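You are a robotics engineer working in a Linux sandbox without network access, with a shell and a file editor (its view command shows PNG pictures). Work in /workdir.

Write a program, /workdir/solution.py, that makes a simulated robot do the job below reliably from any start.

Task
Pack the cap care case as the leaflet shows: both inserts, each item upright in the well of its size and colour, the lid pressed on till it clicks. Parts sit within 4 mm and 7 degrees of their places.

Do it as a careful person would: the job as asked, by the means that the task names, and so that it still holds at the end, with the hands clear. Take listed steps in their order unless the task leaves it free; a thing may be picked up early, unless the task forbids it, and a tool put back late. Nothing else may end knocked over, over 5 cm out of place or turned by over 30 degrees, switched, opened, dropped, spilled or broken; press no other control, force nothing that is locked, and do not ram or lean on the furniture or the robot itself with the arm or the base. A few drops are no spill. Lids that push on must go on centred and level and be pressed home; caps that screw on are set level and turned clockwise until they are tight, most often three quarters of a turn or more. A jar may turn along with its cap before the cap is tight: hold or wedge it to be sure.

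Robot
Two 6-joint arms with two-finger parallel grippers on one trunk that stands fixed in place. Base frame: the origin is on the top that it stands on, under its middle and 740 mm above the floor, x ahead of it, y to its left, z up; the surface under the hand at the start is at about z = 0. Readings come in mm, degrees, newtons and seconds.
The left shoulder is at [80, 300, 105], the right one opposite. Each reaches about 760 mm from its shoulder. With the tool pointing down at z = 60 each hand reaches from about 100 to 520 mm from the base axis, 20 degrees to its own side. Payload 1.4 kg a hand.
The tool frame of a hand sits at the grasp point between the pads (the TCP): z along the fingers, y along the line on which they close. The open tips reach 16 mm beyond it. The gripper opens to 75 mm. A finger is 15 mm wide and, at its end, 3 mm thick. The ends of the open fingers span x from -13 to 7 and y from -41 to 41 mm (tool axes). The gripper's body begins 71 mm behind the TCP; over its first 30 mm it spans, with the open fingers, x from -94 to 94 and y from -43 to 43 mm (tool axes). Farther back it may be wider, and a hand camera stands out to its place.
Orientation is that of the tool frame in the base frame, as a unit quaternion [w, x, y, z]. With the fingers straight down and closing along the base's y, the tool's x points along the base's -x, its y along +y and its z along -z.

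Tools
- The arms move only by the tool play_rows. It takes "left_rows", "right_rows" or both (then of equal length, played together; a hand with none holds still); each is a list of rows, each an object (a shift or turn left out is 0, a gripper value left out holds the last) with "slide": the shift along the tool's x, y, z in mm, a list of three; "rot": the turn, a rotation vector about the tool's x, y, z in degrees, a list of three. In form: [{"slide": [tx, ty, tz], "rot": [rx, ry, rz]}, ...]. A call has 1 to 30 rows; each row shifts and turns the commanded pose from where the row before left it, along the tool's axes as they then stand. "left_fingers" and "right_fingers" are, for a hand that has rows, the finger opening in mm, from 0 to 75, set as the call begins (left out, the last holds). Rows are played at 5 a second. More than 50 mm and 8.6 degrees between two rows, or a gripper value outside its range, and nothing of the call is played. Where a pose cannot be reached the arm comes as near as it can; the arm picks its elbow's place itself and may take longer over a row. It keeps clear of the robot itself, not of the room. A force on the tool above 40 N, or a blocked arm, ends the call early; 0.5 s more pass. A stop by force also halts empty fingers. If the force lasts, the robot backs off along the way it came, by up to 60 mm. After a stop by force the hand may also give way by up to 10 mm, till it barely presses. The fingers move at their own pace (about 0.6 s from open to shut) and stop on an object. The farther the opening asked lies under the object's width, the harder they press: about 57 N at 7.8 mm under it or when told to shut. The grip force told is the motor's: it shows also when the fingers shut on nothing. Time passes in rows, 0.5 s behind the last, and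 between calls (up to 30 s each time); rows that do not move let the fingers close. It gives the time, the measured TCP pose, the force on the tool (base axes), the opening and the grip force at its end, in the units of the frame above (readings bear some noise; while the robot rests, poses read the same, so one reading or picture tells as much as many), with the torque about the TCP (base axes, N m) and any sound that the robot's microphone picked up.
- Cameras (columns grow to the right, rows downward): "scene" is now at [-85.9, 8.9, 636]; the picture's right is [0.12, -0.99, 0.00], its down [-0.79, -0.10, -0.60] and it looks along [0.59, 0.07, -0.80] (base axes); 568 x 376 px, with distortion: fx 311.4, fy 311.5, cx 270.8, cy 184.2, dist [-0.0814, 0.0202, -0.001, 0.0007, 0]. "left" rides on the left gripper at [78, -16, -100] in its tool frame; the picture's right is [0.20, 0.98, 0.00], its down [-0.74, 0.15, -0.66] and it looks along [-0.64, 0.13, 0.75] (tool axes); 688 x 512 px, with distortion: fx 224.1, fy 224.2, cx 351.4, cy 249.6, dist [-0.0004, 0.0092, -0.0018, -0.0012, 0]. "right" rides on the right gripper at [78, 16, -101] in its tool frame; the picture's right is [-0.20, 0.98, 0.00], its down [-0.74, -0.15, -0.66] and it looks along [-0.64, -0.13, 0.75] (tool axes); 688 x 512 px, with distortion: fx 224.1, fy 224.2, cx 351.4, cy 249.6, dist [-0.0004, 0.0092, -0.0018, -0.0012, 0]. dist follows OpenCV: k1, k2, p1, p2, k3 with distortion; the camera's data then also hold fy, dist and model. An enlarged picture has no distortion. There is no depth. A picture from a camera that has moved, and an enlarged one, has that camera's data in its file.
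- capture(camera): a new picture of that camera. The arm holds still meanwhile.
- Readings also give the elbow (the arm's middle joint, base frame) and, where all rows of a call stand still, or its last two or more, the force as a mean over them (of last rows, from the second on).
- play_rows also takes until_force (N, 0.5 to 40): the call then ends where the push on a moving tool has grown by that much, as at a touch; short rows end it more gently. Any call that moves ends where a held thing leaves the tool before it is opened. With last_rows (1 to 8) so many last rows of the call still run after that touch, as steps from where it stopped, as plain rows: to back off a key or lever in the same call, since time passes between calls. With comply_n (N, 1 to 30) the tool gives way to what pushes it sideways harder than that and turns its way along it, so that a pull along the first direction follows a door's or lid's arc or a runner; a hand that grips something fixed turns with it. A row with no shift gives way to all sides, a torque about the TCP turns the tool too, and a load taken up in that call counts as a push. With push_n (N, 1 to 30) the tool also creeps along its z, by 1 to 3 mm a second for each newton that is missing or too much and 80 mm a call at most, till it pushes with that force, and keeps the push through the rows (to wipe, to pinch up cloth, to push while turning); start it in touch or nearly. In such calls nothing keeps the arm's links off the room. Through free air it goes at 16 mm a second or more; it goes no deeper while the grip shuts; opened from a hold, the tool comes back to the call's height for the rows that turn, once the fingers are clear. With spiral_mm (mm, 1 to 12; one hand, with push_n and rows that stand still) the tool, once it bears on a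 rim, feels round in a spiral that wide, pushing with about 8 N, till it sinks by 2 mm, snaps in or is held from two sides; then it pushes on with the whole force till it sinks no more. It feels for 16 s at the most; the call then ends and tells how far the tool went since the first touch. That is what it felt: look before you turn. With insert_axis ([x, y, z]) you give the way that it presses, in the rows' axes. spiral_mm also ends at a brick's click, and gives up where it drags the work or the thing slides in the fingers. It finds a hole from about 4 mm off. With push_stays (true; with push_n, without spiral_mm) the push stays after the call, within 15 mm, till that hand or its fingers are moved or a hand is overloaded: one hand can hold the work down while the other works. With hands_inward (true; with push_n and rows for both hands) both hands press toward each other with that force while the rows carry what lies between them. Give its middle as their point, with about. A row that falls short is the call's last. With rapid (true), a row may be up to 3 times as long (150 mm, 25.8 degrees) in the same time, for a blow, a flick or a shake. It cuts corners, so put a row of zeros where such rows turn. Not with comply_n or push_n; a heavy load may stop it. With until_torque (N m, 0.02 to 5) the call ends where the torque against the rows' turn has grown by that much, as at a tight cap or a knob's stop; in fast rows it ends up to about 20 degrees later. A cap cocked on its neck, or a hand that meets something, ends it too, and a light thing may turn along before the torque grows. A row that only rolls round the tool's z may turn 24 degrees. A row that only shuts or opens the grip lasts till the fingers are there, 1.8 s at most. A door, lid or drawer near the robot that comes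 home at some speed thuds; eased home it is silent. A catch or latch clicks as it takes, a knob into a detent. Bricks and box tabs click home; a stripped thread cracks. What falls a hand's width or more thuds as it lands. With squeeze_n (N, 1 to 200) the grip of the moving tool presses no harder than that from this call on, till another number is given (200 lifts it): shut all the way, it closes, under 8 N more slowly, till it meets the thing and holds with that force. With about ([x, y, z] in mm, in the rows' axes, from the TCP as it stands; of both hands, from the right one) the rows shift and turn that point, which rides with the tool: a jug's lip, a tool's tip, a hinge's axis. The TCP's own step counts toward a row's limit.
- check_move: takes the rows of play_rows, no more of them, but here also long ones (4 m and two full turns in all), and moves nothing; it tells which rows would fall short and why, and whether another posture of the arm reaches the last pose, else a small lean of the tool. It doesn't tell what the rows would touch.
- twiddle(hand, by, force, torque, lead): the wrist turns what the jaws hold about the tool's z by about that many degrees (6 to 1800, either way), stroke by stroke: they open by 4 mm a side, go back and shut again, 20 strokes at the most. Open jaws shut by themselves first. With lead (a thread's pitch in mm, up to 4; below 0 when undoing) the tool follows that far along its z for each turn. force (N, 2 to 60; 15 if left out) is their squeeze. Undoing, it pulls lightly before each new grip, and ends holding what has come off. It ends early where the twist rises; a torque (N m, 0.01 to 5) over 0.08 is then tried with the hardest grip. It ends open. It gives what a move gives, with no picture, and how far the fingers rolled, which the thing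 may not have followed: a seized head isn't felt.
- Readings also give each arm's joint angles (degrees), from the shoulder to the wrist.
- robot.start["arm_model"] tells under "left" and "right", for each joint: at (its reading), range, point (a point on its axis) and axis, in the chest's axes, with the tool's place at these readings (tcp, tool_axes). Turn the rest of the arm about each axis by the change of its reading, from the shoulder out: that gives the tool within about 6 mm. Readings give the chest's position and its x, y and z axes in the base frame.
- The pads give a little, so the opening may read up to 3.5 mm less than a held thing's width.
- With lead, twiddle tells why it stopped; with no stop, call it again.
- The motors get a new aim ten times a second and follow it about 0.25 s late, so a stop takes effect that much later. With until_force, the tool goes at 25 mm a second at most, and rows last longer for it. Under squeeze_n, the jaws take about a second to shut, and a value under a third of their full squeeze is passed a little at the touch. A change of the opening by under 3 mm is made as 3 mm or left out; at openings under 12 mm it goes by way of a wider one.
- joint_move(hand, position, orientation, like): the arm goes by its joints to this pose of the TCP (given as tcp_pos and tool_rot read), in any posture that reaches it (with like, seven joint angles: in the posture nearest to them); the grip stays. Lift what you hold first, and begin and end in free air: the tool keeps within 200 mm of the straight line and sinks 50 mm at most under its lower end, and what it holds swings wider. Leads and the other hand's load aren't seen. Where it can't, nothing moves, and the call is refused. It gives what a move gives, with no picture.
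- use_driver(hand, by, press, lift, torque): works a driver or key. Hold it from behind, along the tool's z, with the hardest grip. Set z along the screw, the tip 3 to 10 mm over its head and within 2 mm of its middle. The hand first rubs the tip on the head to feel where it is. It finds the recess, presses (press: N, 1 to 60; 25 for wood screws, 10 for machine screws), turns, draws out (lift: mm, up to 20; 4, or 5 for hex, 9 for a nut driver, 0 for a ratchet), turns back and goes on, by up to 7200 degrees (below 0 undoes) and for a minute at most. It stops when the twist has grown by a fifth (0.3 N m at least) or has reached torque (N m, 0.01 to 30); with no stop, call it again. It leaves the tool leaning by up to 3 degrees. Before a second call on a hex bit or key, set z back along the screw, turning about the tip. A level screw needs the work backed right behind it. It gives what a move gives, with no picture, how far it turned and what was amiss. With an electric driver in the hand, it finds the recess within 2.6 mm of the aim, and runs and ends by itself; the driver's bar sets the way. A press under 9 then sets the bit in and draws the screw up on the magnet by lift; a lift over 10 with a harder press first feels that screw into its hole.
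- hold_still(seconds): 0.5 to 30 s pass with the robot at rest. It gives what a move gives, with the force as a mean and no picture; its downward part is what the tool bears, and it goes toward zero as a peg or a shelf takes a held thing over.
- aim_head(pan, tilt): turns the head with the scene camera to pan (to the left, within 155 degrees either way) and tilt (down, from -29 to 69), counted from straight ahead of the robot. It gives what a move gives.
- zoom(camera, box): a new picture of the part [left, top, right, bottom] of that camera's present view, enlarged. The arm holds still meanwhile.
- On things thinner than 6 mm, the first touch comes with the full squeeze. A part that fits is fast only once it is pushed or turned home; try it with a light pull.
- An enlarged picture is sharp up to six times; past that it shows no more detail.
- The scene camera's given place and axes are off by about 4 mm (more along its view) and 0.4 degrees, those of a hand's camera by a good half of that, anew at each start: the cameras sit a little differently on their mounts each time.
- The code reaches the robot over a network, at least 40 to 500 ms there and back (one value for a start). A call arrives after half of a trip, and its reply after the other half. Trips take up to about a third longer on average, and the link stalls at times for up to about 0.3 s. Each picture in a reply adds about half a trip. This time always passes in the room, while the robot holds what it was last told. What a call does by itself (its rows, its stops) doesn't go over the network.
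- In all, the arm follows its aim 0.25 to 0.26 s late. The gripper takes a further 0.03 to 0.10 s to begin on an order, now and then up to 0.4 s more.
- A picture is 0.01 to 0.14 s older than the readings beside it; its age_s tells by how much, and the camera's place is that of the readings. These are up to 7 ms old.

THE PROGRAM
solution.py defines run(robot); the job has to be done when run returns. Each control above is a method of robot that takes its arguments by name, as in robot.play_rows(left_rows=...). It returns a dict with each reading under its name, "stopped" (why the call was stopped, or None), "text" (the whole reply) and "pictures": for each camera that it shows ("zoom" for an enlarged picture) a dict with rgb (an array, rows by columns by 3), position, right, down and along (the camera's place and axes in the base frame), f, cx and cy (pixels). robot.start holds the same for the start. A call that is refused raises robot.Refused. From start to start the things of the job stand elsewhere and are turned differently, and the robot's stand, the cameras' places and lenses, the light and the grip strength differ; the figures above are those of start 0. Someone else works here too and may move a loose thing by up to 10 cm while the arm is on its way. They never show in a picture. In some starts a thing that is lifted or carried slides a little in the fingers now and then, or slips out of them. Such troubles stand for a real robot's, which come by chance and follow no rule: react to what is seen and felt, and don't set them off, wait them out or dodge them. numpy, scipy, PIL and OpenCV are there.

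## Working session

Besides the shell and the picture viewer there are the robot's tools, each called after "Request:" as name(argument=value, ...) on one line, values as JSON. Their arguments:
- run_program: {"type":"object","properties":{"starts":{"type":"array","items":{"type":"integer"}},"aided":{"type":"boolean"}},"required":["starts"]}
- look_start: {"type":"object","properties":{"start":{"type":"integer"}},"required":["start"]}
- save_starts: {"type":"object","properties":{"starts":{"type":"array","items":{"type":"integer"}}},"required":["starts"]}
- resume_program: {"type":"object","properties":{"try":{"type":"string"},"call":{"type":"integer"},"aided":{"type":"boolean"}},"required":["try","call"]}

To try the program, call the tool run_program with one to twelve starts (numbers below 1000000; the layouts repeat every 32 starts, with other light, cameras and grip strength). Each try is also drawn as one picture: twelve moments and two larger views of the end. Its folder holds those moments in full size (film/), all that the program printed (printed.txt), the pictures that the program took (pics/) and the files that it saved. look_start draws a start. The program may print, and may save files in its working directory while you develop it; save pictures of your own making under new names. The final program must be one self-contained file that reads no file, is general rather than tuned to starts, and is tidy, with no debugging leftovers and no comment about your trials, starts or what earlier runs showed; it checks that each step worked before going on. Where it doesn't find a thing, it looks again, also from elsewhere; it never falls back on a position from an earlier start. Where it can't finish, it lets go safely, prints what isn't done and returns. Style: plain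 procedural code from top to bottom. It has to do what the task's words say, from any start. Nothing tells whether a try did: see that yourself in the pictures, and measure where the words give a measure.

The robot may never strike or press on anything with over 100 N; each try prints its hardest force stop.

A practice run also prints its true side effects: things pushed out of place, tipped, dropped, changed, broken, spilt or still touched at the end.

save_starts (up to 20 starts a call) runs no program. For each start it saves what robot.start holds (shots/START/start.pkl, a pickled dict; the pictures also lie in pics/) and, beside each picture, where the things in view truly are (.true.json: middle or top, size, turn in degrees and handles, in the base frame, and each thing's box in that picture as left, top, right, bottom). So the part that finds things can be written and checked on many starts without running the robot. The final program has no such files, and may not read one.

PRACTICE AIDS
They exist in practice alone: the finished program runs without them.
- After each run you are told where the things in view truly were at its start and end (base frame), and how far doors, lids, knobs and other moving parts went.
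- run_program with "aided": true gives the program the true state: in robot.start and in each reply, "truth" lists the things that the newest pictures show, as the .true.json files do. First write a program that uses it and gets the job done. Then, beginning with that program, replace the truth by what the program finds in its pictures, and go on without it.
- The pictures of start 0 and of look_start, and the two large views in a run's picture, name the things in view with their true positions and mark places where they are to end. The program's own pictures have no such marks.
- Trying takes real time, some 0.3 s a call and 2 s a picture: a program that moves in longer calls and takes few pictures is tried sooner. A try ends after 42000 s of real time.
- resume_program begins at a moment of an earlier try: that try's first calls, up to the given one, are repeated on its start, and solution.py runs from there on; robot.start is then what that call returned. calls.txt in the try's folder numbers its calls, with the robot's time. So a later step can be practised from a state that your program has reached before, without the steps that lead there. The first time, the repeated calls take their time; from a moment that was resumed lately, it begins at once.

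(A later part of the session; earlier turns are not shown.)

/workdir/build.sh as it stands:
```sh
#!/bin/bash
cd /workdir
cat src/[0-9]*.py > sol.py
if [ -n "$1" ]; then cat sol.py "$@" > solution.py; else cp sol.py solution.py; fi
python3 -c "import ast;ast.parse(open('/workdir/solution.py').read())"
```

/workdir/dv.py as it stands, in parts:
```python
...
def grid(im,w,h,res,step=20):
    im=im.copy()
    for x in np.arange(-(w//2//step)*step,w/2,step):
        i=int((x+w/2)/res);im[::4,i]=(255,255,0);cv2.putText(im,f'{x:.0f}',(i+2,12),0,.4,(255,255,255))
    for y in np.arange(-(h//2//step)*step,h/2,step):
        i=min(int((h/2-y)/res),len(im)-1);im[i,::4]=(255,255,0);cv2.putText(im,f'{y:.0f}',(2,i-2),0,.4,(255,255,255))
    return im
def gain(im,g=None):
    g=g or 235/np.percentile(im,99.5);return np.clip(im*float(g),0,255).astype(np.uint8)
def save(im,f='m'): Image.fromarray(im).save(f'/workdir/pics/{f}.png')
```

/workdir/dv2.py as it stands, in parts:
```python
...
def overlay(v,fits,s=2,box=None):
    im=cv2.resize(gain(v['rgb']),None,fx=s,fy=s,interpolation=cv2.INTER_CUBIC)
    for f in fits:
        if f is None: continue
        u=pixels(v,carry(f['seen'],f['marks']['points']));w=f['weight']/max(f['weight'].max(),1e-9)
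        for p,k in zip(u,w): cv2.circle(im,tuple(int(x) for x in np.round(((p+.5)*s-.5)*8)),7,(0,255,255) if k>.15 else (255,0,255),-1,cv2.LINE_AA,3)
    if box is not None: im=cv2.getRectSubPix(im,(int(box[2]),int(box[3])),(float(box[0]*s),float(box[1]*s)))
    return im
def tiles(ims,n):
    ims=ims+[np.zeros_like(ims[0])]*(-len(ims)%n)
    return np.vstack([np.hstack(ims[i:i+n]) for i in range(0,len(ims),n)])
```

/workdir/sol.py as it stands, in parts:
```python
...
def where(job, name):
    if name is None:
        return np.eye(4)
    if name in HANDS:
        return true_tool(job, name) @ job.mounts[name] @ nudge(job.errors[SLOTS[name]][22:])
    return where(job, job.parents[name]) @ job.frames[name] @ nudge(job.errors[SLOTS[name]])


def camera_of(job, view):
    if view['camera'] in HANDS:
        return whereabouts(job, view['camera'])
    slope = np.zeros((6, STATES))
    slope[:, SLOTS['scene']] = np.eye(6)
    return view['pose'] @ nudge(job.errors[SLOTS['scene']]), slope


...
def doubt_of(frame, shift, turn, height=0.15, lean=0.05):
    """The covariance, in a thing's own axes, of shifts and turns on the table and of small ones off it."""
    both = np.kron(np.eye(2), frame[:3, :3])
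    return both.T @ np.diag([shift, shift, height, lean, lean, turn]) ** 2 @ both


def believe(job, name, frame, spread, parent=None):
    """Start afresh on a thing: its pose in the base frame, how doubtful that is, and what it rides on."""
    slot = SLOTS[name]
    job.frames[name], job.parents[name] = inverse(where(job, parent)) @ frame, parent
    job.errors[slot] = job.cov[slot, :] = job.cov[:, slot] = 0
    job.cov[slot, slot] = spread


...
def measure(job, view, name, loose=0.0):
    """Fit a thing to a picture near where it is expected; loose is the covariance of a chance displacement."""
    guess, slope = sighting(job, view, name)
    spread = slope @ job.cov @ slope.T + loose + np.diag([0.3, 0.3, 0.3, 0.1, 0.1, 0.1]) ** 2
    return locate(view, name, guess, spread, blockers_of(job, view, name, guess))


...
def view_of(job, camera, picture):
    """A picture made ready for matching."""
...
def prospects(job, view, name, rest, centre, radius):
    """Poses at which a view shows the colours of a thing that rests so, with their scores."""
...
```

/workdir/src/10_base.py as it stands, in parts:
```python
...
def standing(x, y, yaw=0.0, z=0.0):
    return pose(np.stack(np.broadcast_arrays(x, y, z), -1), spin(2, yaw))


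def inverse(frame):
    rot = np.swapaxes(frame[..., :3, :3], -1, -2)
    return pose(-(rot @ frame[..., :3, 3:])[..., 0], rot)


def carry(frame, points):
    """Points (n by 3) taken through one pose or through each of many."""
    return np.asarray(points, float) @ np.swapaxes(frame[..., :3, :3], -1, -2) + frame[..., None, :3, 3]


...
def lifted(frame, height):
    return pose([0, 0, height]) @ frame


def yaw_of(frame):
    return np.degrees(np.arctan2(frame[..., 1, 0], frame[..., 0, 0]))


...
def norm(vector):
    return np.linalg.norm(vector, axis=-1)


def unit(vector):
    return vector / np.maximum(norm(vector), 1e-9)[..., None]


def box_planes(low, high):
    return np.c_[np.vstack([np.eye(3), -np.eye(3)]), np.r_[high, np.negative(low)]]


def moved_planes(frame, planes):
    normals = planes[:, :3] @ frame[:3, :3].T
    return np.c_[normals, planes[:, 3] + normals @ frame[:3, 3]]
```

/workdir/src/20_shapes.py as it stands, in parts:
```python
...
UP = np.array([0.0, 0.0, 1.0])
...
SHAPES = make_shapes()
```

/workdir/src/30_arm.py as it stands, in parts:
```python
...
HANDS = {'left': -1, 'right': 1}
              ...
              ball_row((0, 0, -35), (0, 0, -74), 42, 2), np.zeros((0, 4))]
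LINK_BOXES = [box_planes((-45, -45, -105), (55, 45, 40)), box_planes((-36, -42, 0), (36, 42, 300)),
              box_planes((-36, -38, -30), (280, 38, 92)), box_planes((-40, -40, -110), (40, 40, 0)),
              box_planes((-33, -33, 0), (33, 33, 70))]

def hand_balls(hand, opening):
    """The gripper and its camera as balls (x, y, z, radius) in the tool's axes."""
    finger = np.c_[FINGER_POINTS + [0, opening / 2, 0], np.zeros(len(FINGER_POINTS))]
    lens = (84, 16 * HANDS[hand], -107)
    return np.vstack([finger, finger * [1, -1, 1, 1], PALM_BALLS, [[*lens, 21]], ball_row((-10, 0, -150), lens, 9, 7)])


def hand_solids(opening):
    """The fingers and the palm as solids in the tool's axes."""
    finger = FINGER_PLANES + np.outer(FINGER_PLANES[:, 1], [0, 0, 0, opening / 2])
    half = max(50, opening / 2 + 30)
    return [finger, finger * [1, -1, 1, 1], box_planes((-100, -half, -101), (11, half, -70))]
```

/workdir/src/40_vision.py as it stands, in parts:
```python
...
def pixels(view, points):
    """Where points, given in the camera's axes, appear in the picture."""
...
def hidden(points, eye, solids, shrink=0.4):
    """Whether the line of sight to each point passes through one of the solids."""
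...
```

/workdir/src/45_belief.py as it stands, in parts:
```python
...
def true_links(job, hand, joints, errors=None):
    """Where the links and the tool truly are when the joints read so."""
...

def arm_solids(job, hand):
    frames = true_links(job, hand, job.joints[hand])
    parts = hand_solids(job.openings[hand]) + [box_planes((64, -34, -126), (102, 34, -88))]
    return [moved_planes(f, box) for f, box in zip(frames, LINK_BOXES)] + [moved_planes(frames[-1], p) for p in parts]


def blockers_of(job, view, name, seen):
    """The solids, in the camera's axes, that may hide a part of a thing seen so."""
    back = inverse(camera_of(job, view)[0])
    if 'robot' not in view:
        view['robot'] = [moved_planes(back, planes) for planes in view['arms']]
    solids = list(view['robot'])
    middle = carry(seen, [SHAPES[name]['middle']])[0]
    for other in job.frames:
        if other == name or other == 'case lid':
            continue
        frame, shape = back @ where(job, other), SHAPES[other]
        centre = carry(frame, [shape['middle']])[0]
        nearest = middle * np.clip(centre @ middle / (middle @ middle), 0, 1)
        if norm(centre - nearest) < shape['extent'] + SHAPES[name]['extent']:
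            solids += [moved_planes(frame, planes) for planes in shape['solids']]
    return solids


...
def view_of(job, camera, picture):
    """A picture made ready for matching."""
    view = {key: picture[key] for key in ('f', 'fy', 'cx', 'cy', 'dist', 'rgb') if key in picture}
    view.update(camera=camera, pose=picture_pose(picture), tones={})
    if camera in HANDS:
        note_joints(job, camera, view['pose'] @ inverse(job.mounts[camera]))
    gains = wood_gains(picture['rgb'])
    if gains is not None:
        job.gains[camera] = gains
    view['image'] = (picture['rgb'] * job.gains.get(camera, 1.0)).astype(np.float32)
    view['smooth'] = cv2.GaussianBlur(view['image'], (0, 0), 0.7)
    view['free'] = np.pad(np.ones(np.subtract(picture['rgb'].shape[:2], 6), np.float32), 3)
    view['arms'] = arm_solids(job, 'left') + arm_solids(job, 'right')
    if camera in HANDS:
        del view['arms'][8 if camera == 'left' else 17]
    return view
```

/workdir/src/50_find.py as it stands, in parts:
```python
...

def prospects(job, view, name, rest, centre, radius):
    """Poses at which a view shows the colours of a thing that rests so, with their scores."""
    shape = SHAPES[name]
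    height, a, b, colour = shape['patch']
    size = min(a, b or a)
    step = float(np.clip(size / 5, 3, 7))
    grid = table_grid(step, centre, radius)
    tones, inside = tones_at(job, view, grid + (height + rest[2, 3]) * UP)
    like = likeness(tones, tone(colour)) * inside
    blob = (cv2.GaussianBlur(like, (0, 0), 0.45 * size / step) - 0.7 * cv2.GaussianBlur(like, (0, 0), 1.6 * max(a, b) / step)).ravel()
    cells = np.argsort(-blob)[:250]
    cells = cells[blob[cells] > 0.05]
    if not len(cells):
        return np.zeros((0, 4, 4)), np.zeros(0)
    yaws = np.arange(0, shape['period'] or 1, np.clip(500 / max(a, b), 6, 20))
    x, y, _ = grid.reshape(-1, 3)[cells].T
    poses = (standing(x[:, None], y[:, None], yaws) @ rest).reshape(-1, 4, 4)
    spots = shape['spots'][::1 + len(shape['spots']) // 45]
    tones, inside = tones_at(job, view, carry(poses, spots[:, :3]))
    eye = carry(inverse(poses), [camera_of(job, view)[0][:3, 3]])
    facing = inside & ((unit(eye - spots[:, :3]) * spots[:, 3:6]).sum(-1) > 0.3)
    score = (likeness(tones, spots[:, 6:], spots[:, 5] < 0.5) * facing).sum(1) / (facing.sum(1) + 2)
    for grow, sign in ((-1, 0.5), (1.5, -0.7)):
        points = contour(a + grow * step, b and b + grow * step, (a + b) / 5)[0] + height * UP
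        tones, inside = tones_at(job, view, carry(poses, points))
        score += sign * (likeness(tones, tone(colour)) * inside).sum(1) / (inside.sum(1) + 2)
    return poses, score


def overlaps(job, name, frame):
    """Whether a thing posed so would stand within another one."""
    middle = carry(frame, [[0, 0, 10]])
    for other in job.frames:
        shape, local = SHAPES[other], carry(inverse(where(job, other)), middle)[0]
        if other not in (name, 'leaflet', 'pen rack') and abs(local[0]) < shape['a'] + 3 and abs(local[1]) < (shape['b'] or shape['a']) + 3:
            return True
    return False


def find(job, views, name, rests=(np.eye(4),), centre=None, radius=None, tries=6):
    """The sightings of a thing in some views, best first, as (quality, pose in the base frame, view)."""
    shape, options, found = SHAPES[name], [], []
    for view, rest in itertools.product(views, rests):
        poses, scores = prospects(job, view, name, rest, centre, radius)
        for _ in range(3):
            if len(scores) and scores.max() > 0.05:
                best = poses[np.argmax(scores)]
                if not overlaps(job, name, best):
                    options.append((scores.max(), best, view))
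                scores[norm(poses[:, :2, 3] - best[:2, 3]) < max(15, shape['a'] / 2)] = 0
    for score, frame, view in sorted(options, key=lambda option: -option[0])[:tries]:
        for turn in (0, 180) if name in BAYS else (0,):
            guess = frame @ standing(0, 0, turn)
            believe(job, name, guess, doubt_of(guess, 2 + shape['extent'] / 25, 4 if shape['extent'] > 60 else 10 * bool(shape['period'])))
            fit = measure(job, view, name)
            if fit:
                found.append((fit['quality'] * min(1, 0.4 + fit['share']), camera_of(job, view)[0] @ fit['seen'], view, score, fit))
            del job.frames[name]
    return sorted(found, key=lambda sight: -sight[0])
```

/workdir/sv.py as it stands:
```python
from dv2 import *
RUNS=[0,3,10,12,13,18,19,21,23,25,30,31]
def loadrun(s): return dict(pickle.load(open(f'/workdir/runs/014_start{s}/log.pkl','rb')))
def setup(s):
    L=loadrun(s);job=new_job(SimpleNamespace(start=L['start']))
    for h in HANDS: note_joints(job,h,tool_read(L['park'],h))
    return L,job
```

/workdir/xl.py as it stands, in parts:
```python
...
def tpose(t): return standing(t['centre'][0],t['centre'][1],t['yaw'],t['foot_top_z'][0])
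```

```bash
cd /workdir && cat > h2.py <<'EOF'
from sv import *
ims=[]
for s in (0,12,18):
    L,job=setup(s);V=[view_of(job,'scene',r['pictures']['zoom']) for k,r in L.items() if k.startswith('tile')]
    T=L['truth']
    for n,fr in (('black fabric pen',tpose(T['black fabric pen'])),('leaflet',standing(563,{0:30,12:-370,18:70}[s]))):
        believe(job,n,fr,doubt_of(fr,4 if 'pen' in n else 12,0 if 'pen' in n else 3))
        F=[(measure(job,v,n),v) for v in V];F=[x for x in F if x[0]];F.sort(key=lambda x:-x[0]['quality']*x[0]['share'])
        f,v=F[0];w=camera_of(job,v)[0]@f['seen'];print(n,f['quality'],f['support'],f['colour'],f['share'],w[:3,3],yaw_of(w))
        c=pixels(v,f['seen'][:3,3]);P,S=prospects(job,v,n,lifted(np.eye(4),4.*('pen' in n)),None,None);k=norm(P[:,:2,3]-fr[:2,3])<20;print(' pros',S[k].max(initial=0),S.max())
        ims.append(overlay(v,[f],5,[*c,568,376]) if 'pen' in n else overlay(v,[f],1))
save(tiles(ims,2))
EOF
python3 h2.py
```

```text
black fabric pen 0.5893830322887778 0.7228657113233219 0.6647831578188015 1.0 [ 352.74 -141.      4.91] -78.90304823023685
 pros 0.7769664127730973 0.7856962820329738
leaflet 0.7834344112167587 0.8729443059118016 0.8054381823834015 0.55 [569.83  49.51  -5.86] -0.5758412529583607
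 pros 0.7603295485269947 0.7885778769836898
black fabric pen 0.6232292239184043 0.7134277874097699 0.7631248183749509 1.0 [ 366.54 -559.65    2.25] -86.87772270562479
 pros 0.8845599165955634 0.9063932532439337
leaflet 0.805852153604027 0.9691390848964286 0.6914145653511925 0.6 [ 551.17 -366.86    1.92] -1.3822305986186079
 pros 0.8355955723312011 0.8355955723312011
black fabric pen 0.5828012031996139 0.7356981019781916 0.6275402814881624 1.0 [ 301.32 -159.39    1.23] -77.97378411010627
 pros 0.0 0.7589111518664645
leaflet 0.8090885139391649 0.9859304648320983 0.673440915831019 0.5333333333333333 [556.86  37.45   2.39] -0.2264453812073169
 pros 0.6786457456841398 0.8262697517158677Traceback (most recent call last):
  File "/workdir/h2.py", line 12, in <module>
    save(tiles(ims,2))
         ~~~~~^^^^^^^
  File "/workdir/dv2.py", line 27, in tiles
    return np.vstack([np.hstack(ims[i:i+n]) for i in range(0,len(ims),n)])
                      ~~~~~~~~~^^^^^^^^^^^^
    return _nx.concatenate(arrs, 1, dtype=dtype, casting=casting)
           ~~~~~~~~~~~~~~~^^^^^^^^^^^^^^^^^^^^^^^^^^^^^^^^^^^^^^^
ValueError: all the input array dimensions except for the concatenation axis must match exactly, but along dimension 0, the array at index 0 has size 376 and the array at index 1 has size 377
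```

View /workdir/pics/m.png

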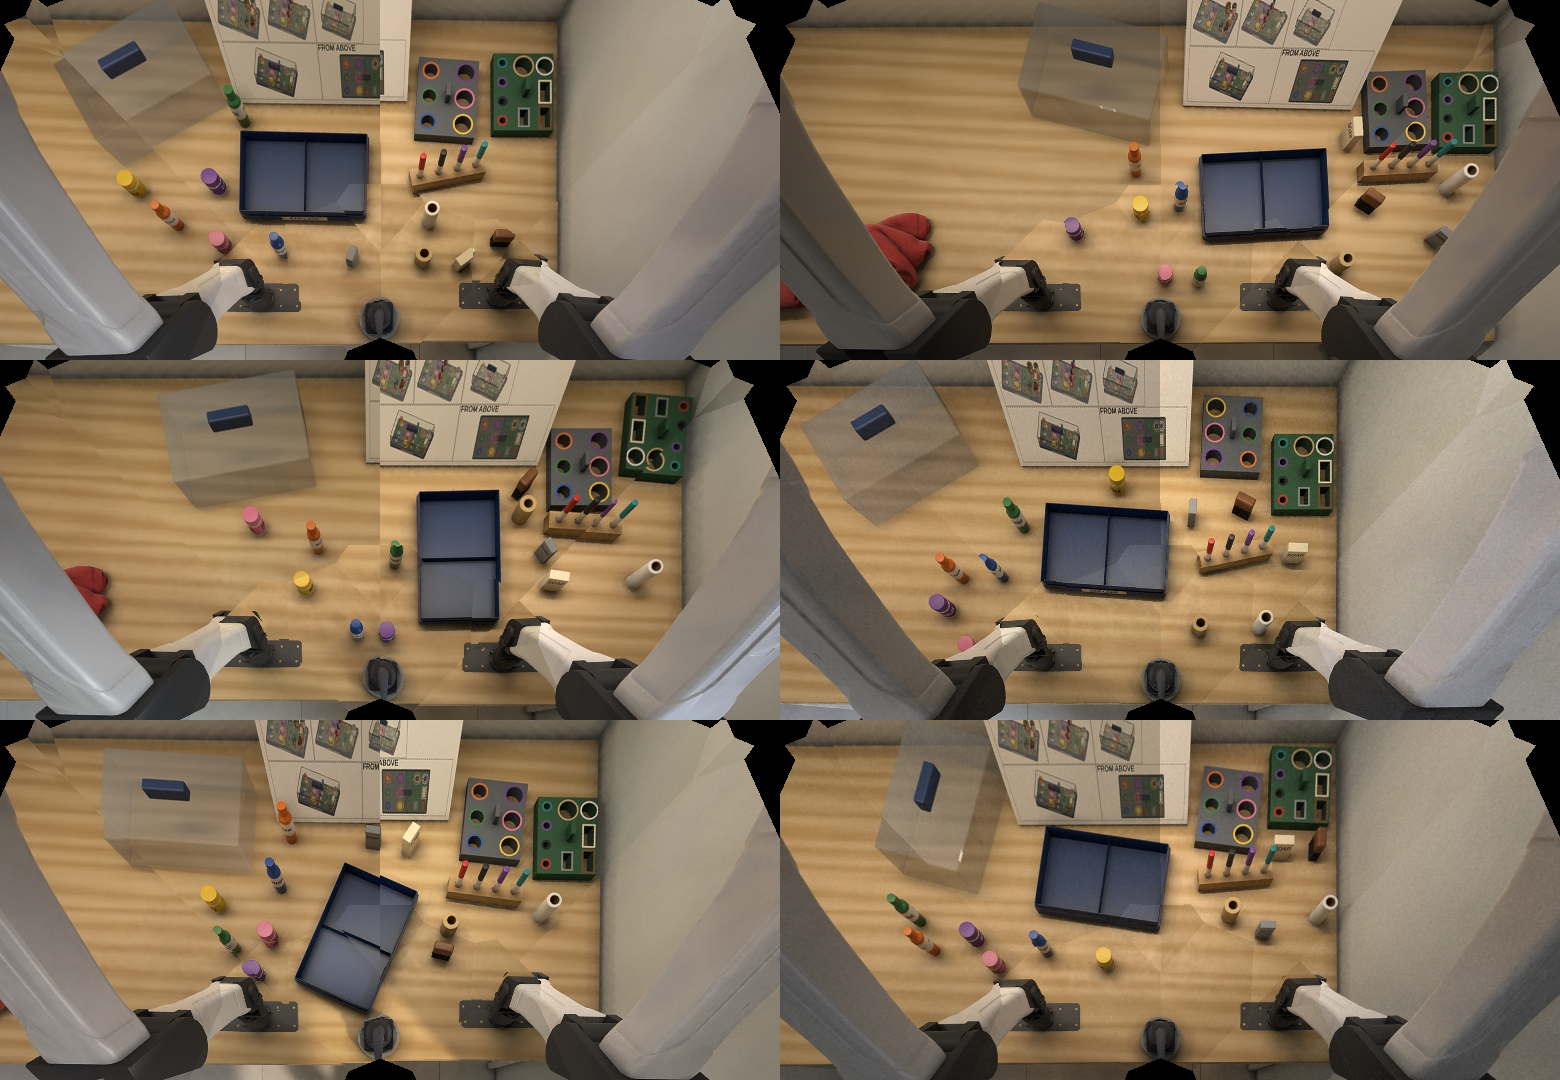

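```bash
cd /workdir && python3 - <<'EOF'
s=open('src/50_find.py').read()
s=s.replace("""    cells = np.argsort(-blob)[:250]
    cells = cells[blob[cells] > 0.05]
    if not len(cells):
        return np.zeros((0, 4, 4)), np.zeros(0)
    yaws = np.arange(0, shape['period'] or 1, np.clip(500 / max(a, b), 6, 20))
    x, y, _ = grid.reshape(-1, 3)[cells].T
    poses = (standing(x[:, None], y[:, None], yaws) @ rest).reshape(-1, 4, 4)
""","""    cells = grid.reshape(-1, 3)[np.argsort(-blob)[:min(1500, (blob > 0.05).sum())]]
    eye, others = camera_of(job, view)[0][:3, 3], [other for other in job.frames if other not in (name, 'case lid')]
    solids = view['arms'] + [moved_planes(where(job, other), planes) for other in others for planes in SHAPES[other]['solids']]
    cells = cells[~hidden(cells + (height + rest[2, 3]) * UP, eye, solids, 3) & ~taken(job, name, cells)][:250]
    if not len(cells):
        return np.zeros((0, 4, 4)), np.zeros(0)
    yaws = np.arange(-12, 13, 4) if name == 'leaflet' else np.arange(0, shape['period'] or 1, np.clip(500 / max(a, b), 6, 20))
    poses = (standing(cells[:, :1], cells[:, 1:2], yaws) @ rest).reshape(-1, 4, 4)
""")
s=s.replace("""    eye = carry(inverse(poses), [camera_of(job, view)[0][:3, 3]])
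    facing = inside & ((unit(eye - spots[:, :3])""","""    facing = inside & ((unit(carry(inverse(poses), [eye]) - spots[:, :3])""")
a=s.index("def overlaps");b=s.index("def find(")
s=s[:a]+s[b:]
s=s.replace("def prospects(","""def taken(job, name, points):
    \"\"\"Whether points of the table lie under some other thing.\"\"\"
    out = np.zeros(len(points), bool)
    for other in set(job.frames) - {name, 'leaflet', 'pen rack'}:
        shape, local = SHAPES[other], np.abs(carry(inverse(where(job, other)), points))
        out |= (local[:, 0] < shape['a'] + 5) & (local[:, 1] < (shape['b'] or shape['a']) + 5)
    return out


def prospects(""")
s=s.replace("""                if not overlaps(job, name, best):
                    options.append((scores.max(), best, view))
""","""                options.append((scores.max(), best, view))
""")
open('src/50_find.py','w').write(s)
EOF
./build.sh && python3 h1.py
```

```text
== start 0
leaflet            q 0.74 (sup 0.87 col 0.81 sh 0.55) sc 0.70 err [0. 0.] 0.0 | false q 0.43 t 0.4  [569.5   49.51  -0.67]
black fabric pen   q 0.59 (sup 0.73 col 0.65 sh 1.00) sc 0.78 err [1.8  2.92] 0.0 | false q 0.43 t 0.5  
time 13.6
== start 3
care case          q 0.65 (sup 0.81 col 0.64 sh 0.93) sc 0.77 err [-4.73 -5.22] -0.3 | false q 0.46 t 0.8  
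leaflet            q 0.77 (sup 0.93 col 0.69 sh 0.65) sc 0.71 err [0. 0.] 0.0 | false q 0.28 t 0.5  [ 494.89 -265.02    5.17]
felt brush         q 0.39 (sup 0.44 col 0.79 sh 0.88) sc 0.67 err [-210.24  565.63] -71.6 | false q 0.39 t 0.7 BAD [-46.24  45.63   0.45]
suede eraser       q 0.49 (sup 0.70 col 0.67 sh 0.46) sc 0.76 err [-232.79  569.1 ] -89.4 | false q 0.49 t 0.6 BAD [  9.21 -39.9  100.65]
time 14.4
== start 10
leaflet            q 0.81 (sup 0.99 col 0.67 sh 0.59) sc 0.72 err [0. 0.] 0.0 | false q 0.46 t 0.4  [556.85  70.15   0.88]
black fabric pen   q 0.52 (sup 0.59 col 0.76 sh 1.00) sc 0.79 err [-344.14  194.11] -0.0 | false q 0.52 t 0.6 BAD [-39.14  32.11   0.  ]
time 12.3
== start 12
leaflet            q 0.82 (sup 0.98 col 0.69 sh 0.60) sc 0.71 err [0. 0.] 0.0 | false q 0.40 t 0.5  [ 551.09 -366.76   -1.35]
sweatband tape     q 0.37 (sup 0.51 col 0.53 sh 1.00) sc 0.58 err [ 237.94 -120.19] -0.0 | false q 0.37 t 0.5 BAD [ 374.94 -566.19    0.05]
suede eraser       q 0.38 (sup 0.58 col 0.43 sh 0.78) sc 0.61 err [207.4  119.29] 52.7 | false q 0.38 t 0.6 BAD [ 402.4  -561.71 -167.33]
teal fabric pen    q 0.24 (sup 0.43 col 0.32 sh 1.00) sc 0.28 err [ 32.56 185.91] 0.0 | false q 0.24 t 0.4 BAD [ 404.56 -467.09    0.26]
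black fabric pen   q 0.50 (sup 0.52 col 0.93 sh 1.00) sc 0.79 err [-366.61  589.75] -0.0 | false q 0.50 t 0.5 BAD [ 0.39 26.75  0.03]
time 14.1
== start 13
leaflet            q 0.66 (sup 0.80 col 0.69 sh 0.59) sc 0.72 err [0. 0.] 0.0 | false q 0.42 t 0.5  [ 548.9  -274.6    -1.34]
lint refill        q 0.38 (sup 0.61 col 0.38 sh 1.00) sc 0.66 err [0. 0.] 0.0 | false q 0.26 t 0.6  
sweatband tape     q 0.30 (sup 0.40 col 0.54 sh 1.00) sc 0.71 err [  -9.35 -120.9 ] -0.0 | false q 0.30 t 0.6 BAD [ 394.65 -457.9     0.06]
black fabric pen   q 0.72 (sup 0.79 col 0.82 sh 0.75) sc 0.78 err [  4.77 -13.36] 0.0 | false q 0.41 t 0.6 BAD [ 381.77 -476.36    0.13]
time 14.1
== start 18
leaflet            q 0.76 (sup 0.99 col 0.67 sh 0.53) sc 0.69 err [0. 0.] 0.0 | false q 0.43 t 0.5  [557.54  37.45  -0.05]
balm jar           q 0.21 (sup 0.43 col 0.23 sh 0.66) sc 0.10 err [ 331.06 -647.57] -0.0 | false q 0.21 t 0.4 BAD [ 508.06 -115.57    0.07]
paste jar          q 0.23 (sup 0.54 col 0.18 sh 0.80) sc 0.22 err [  46.84 -708.81] 0.0 | false q 0.23 t 0.5 BAD [ 125.84 -243.81   -0.03]
lint refill        q 0.33 (sup 0.56 col 0.36 sh 1.00) sc 0.72 err [0. 0.] 0.0 | false q 0.28 t 0.6  
sweatband tape     q 0.30 (sup 0.42 col 0.49 sh 1.00) sc 0.59 err [ 243.66 -105.05] 0.0 | false q 0.30 t 0.6 BAD [ 376.66 -201.05    0.06]
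black fabric pen   q 0.70 (sup 0.77 col 0.83 sh 1.00) sc 0.84 err [-319.78  174.85] 0.0 | false q 0.70 t 0.6 BAD [-14.78  15.85   0.04]
time 14.6
== start 19
care case          q 0.66 (sup 0.89 col 0.55 sh 0.91) sc 0.68 err [3.65 1.83] -0.3 | false q 0.50 t 0.8  
leaflet            q 0.66 (sup 0.98 col 0.65 sh 0.42) sc 0.77 err [0. 0.] 0.0 | false q 0.32 t 0.5  [570.55 -51.76  -0.5 ]
black fabric pen   q 0.68 (sup 0.79 col 0.74 sh 1.00) sc 0.86 err [5.57 1.26] -0.0 | false q 0.67 t 0.5  
time 13.0
== start 21
leaflet            q 0.75 (sup 0.91 col 0.68 sh 0.60) sc 0.69 err [0. 0.] 0.0 | false q 0.36 t 0.5  [ 565.79 -357.18    0.08]
felt brush         q 0.54 (sup 0.71 col 0.57 sh 1.00) sc 0.63 err [192.46   0.01] 62.8 | false q 0.54 t 0.7 BAD [ 229.46 -476.99  -16.21]
sweatband tape     q 0.51 (sup 0.68 col 0.84 sh 0.42) sc 0.73 err [-148.14 -192.67] 0.0 | false q 0.51 t 0.6 BAD [ 339.86 -581.67   -0.1 ]
suede eraser       q 0.85 (sup 0.87 col 0.96 sh 1.00) sc 0.78 err [ 15.36 -10.91] 1.7 | false q 0.20 t 0.7 BAD [ 440.36 -533.91  -28.29]
teal fabric pen    q 0.25 (sup 0.47 col 0.29 sh 1.00) sc 0.29 err [ 75.23 171.45] -0.0 | false q 0.25 t 0.5 BAD [ 424.23 -488.55   -0.56]
purple fabric pen  q 0.39 (sup 0.49 col 0.62 sh 0.88) sc 0.62 err [116.78 545.83] -0.0 | false q 0.39 t 0.6 BAD [456.78 -70.17   0.53]
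black fabric pen   q 0.69 (sup 0.86 col 0.87 sh 0.46) sc 0.89 err [-313.35  604.5 ] 0.0 | false q 0.69 t 0.5 BAD [17.65 32.5   0.08]
time 14.2
== start 23
care case          q 0.67 (sup 0.89 col 0.70 sh 0.49) sc 0.65 err [12.73  1.63] 0.0 | false q 0.47 t 0.9  
leaflet            q 0.73 (sup 0.99 col 0.74 sh 0.46) sc 0.65 err [0. 0.] 0.0 | false q 0.33 t 0.5  [554.77 -16.     1.27]
paste jar          q 0.74 (sup 0.79 col 0.87 sh 0.97) sc 0.52 err [ 8.79 12.02] -0.0 | false q 0.00 t 0.4 BAD [202.79 503.02  -0.26]
black fabric pen   q 0.63 (sup 0.75 col 0.71 sh 1.00) sc 0.81 err [11.11  0.6 ] 0.0 | false q 0.62 t 0.6  
time 14.1
== start 25
leaflet            q 0.79 (sup 0.96 col 0.69 sh 0.59) sc 0.71 err [0. 0.] 0.0 | false q 0.42 t 0.5  [ 562.35 -364.65   -0.32]
felt brush         q 0.59 (sup 0.98 col 0.94 sh 0.22) sc 0.79 err [ 0.36 -3.75] 10.3 | false q 0.43 t 0.6 BAD [ 128.36 -480.75   -4.73]
sweatband tape     q 0.21 (sup 0.25 col 0.70 sh 1.00) sc 0.77 err [-122.24 -194.46] 0.0 | false q 0.21 t 0.5 BAD [ 367.76 -527.46    0.04]
suede eraser       q 0.36 (sup 0.60 col 0.46 sh 0.49) sc 0.67 err [-213.25  672.76] -72.5 | false q 0.36 t 0.6 BAD [ 15.75 -42.24  94.49]
black fabric pen   q 0.64 (sup 0.78 col 0.66 sh 1.00) sc 0.84 err [-368.01  469.68] 0.0 | false q 0.64 t 0.5 BAD [-11.01 -43.32  -0.01]
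time 13.8
== start 30
care case          q 0.69 (sup 0.78 col 0.78 sh 1.00) sc 0.86 err [-2.84  1.28] 0.8 | false q 0.49 t 0.7  
leaflet            q 0.77 (sup 0.99 col 0.68 sh 0.54) sc 0.69 err [0. 0.] 0.0 | false q 0.44 t 0.5  [560.11  43.37   0.4 ]
proofer bottle     q 0.33 (sup 0.55 col 0.35 sh 1.00) sc 0.38 err [ 198.84 -753.83] 0.0 | false q 0.33 t 0.6 BAD [ 426.84 -190.83    0.06]
rinse bottle       q 0.31 (sup 0.45 col 0.46 sh 1.00) sc 0.49 err [ 179.51 -887.01] 0.0 | false q 0.31 t 0.6 BAD [ 480.51 -289.01   -0.11]
stain soap         q 0.50 (sup 0.56 col 0.80 sh 0.92) sc 1.07 err [-2.01  4.68] -11.9 | false q 0.39 t 0.8 BAD [ 458.99 -290.32  -13.9 ]
black fabric pen   q 0.66 (sup 0.81 col 0.68 sh 1.00) sc 0.80 err [-0.83  2.07] 0.0 | false q 0.64 t 0.5  
time 14.3
== start 31
leaflet            q 0.66 (sup 0.99 col 0.64 sh 0.43) sc 0.74 err [0. 0.] 0.0 | false q 0.34 t 0.5  [556.84 -45.81   1.23]
black fabric pen   q 0.74 (sup 0.88 col 0.71 sh 1.00) sc 0.84 err [-377.33  226.65] -0.0 | false q 0.74 t 0.5 BAD [-14.33 -43.35  -0.  ]
time 13.3
```

```bash
cd /workdir && cat > h3.py <<'EOF'
from sv import *
L,job=setup(30);ims=[]
for k,r in L.items():
    if not k.startswith('tile'): continue
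    v=view_of(job,'scene',r['pictures']['zoom']);H,W=v['rgb'].shape[:2]
    u,w=np.meshgrid(np.arange(0,W,2),np.arange(0,H,2));d=np.stack([(u-v['cx'])/v['f'],(w-v['cy'])/v['f'],1+0*u],-1)@v['pose'][:3,:3].T
    eye=v['pose'][:3,3];P=eye+d*(-eye[2]/d[...,2:]);im=gain(v['rgb'])
    for i,sld in enumerate(v['arms']):
        m=cv2.resize(hidden(P.reshape(-1,3),eye,[sld],0).reshape(u.shape).astype(np.uint8),(W,H),interpolation=0)
        c,_=cv2.findContours(m,cv2.RETR_EXTERNAL,cv2.CHAIN_APPROX_SIMPLE);cv2.drawContours(im,c,-1,[(255,0,0),(0,255,0),(0,0,255),(255,255,0),(255,0,255),(0,255,255),(0,255,255),(255,255,255),(0,0,0)][i%9],1)
    ims.append(im[:376,:568])
save(tiles([ims[i] for i in (0,2,6,1,3,7)],3))
print(job.joints)
EOF
python3 h3.py
```

```text
{'left': array([ -0.  , -35.28,  80.34,  20.19,  90.  ,  -0.  ]), 'right': array([ -0.41, -35.03,  80.07,  20.21,  89.6 ,   0.43])}
```

View /workdir/pics/m.png

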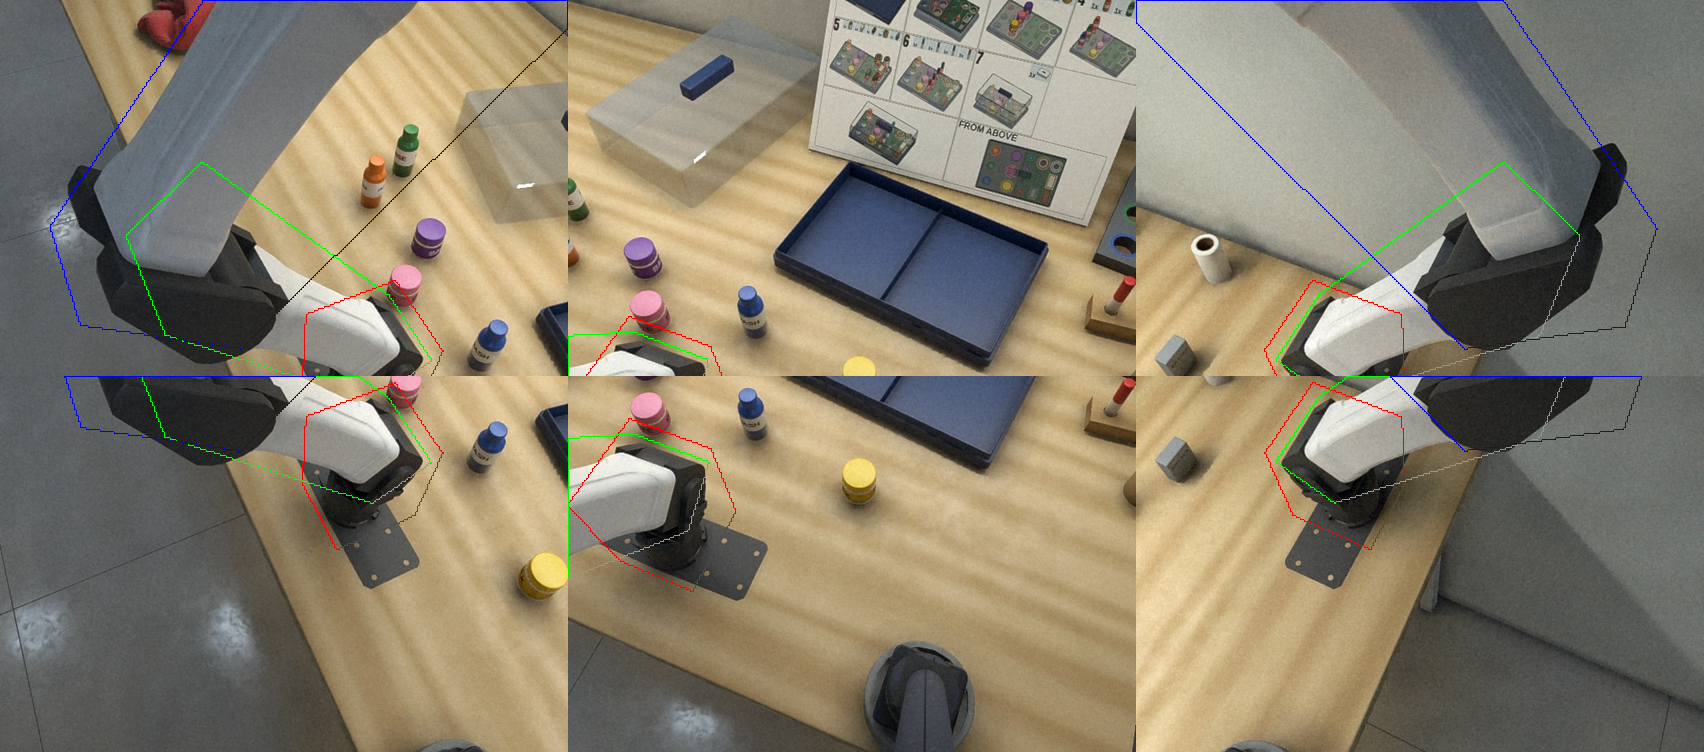

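```bash
cd /workdir && python3 - <<'EOF'
s=open('src/30_arm.py').read()
a=s.index("LINK_BOXES = ");b=s.index("def hand_balls")
s=s[:a]+"""LINK_BOXES = [(0, box_planes((-34, -34, -105), (34, 34, -35))), (0, box_planes((-20, -42, -40), (50, 42, 30))),
              (1, box_planes((-22, -28, 0), (22, 28, 240))), (2, box_planes((-32, -38, -32), (55, 38, 50))),
              (2, box_planes((45, -25, 35), (275, 25, 85))), (3, box_planes((-35, -35, -105), (35, 35, 0))),
              (4, box_planes((-30, -30, 0), (30, 30, 70)))]
MAST = [box_planes((-45, -45, 0), (45, 45, 60)), box_planes((-120, -25, 0), (25, 25, 200))]


"""+s[b:]
open('src/30_arm.py','w').write(s)
s=open('src/45_belief.py').read()
a=s.index("def arm_solids");b=s.index("def blockers_of")
s=s[:a]+"""def arm_solids(job, hand, lens=True):
    frames = true_links(job, hand, job.joints[hand])
    parts = hand_solids(job.openings[hand]) + lens * [box_planes((64, -34, -126), (102, 34, -88))]
    return [moved_planes(frames[link], box) for link, box in LINK_BOXES] + [moved_planes(frames[-1], part) for part in parts]


"""+s[b:]
s=s.replace("""    view['arms'] = arm_solids(job, 'left') + arm_solids(job, 'right')
    if camera in HANDS:
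        del view['arms'][8 if camera == 'left' else 17]
""","""    view['arms'] = arm_solids(job, 'left', camera != 'left') + arm_solids(job, 'right', camera != 'right') + MAST
""")
open('src/45_belief.py','w').write(s)
EOF
./build.sh; python3 h3.py
```

```text
{'left': array([ -0.  , -35.28,  80.34,  20.19,  90.  ,  -0.  ]), 'right': array([ -0.41, -35.03,  80.07,  20.21,  89.6 ,   0.43])}
```

View /workdir/pics/m.png

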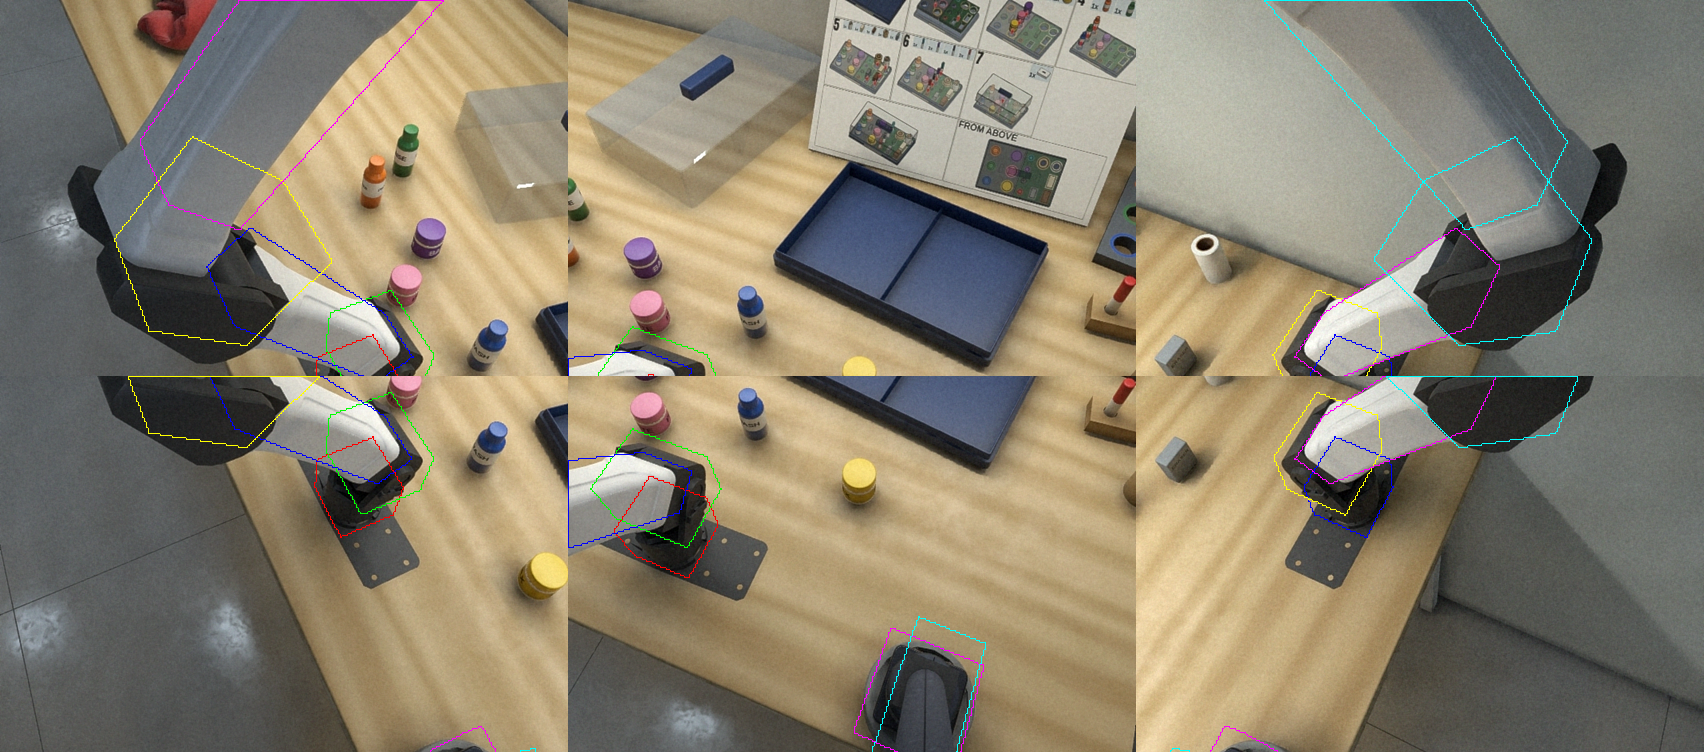

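```bash
cd /workdir && sed -i 's/box_planes((-32, -38, -32), (55, 38, 50))/box_planes((-40, -40, -32), (32, 40, 60))/; s/box_planes((45, -25, 35), (275, 25, 85))/box_planes((0, -25, 38), (275, 25, 85))/; s/box_planes((-120, -25, 0), (25, 25, 200))/box_planes((-120, -25, 0), (10, 25, 200))/' src/30_arm.py && ./build.sh && (python3 h1.py 0 3 10 12 13 18 > /tmp/a.txt & python3 h1.py 19 21 23 25 30 31 > /tmp/b.txt; wait; cat /tmp/a.txt /tmp/b.txt | grep -v -e leaflet -e '^time' -e 'care case')
```

```text
== start 0
black fabric pen   q 0.59 (sup 0.73 col 0.65 sh 1.00) sc 0.78 err [1.8  2.92] 0.0 | false q 0.41 t 0.5  
== start 3
black fabric pen   q 0.34 (sup 0.47 col 0.87 sh 0.37) sc 0.86 err [-363.89   96.69] 0.0 | false q 0.34 t 0.5 BAD [   9.11 -326.31   -0.01]
== start 10
black fabric pen   q 0.45 (sup 0.83 col 0.93 sh 0.17) sc 0.83 err [-277.33 -149.8 ] -0.0 | false q 0.45 t 0.5 BAD [  27.67 -311.8    -0.04]
== start 12
== start 13
== start 18
black fabric pen   q 0.47 (sup 0.77 col 0.97 sh 0.22) sc 0.86 err [-282.58 -152.22] 0.0 | false q 0.47 t 0.5 BAD [  22.42 -311.22   -0.06]
== start 19
black fabric pen   q 0.68 (sup 0.79 col 0.74 sh 1.00) sc 0.86 err [5.57 1.26] -0.0 | false q 0.52 t 0.5  
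== start 21
felt brush         q 0.48 (sup 0.57 col 0.71 sh 1.00) sc 0.62 err [282.44 -97.69] -64.1 | false q 0.48 t 0.5 BAD [ 319.44 -574.69   36.88]
black fabric pen   q 0.52 (sup 0.99 col 0.86 sh 0.17) sc 0.89 err [-314.01  606.43] 0.0 | false q 0.52 t 0.5 BAD [16.99 34.43 -0.02]
== start 23
paste jar          q 0.74 (sup 0.79 col 0.87 sh 0.97) sc 0.52 err [ 8.79 12.02] -0.0 | false q 0.00 t 0.5 BAD [202.79 503.02  -0.26]
black fabric pen   q 0.63 (sup 0.75 col 0.71 sh 1.00) sc 0.81 err [11.11  0.6 ] 0.0 | false q 0.56 t 0.5  
== start 25
lint refill        q 0.54 (sup 0.94 col 0.86 sh 0.22) sc 0.97 err [0. 0.] 0.0 | false q 0.45 t 0.4  
suede eraser       q 0.25 (sup 0.33 col 0.58 sh 0.68) sc 0.84 err [-215.07 1089.98] 60.7 | false q 0.25 t 0.6 BAD [ 13.93 374.98  47.75]
black fabric pen   q 0.52 (sup 0.98 col 0.89 sh 0.17) sc 0.91 err [-334.79  480.7 ] -0.0 | false q 0.52 t 0.4 BAD [ 22.21 -32.3    0.02]
== start 30
black fabric pen   q 0.40 (sup 0.74 col 0.87 sh 0.18) sc 0.80 err [-374.51 -148.25] 0.0 | false q 0.40 t 0.5 BAD [  23.49 -310.25   -0.  ]
== start 31
black fabric pen   q 0.51 (sup 0.67 col 0.86 sh 0.42) sc 0.84 err [-398.23  230.16] -0.0 | false q 0.51 t 0.6 BAD [-35.23 -39.84  -0.03]
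```

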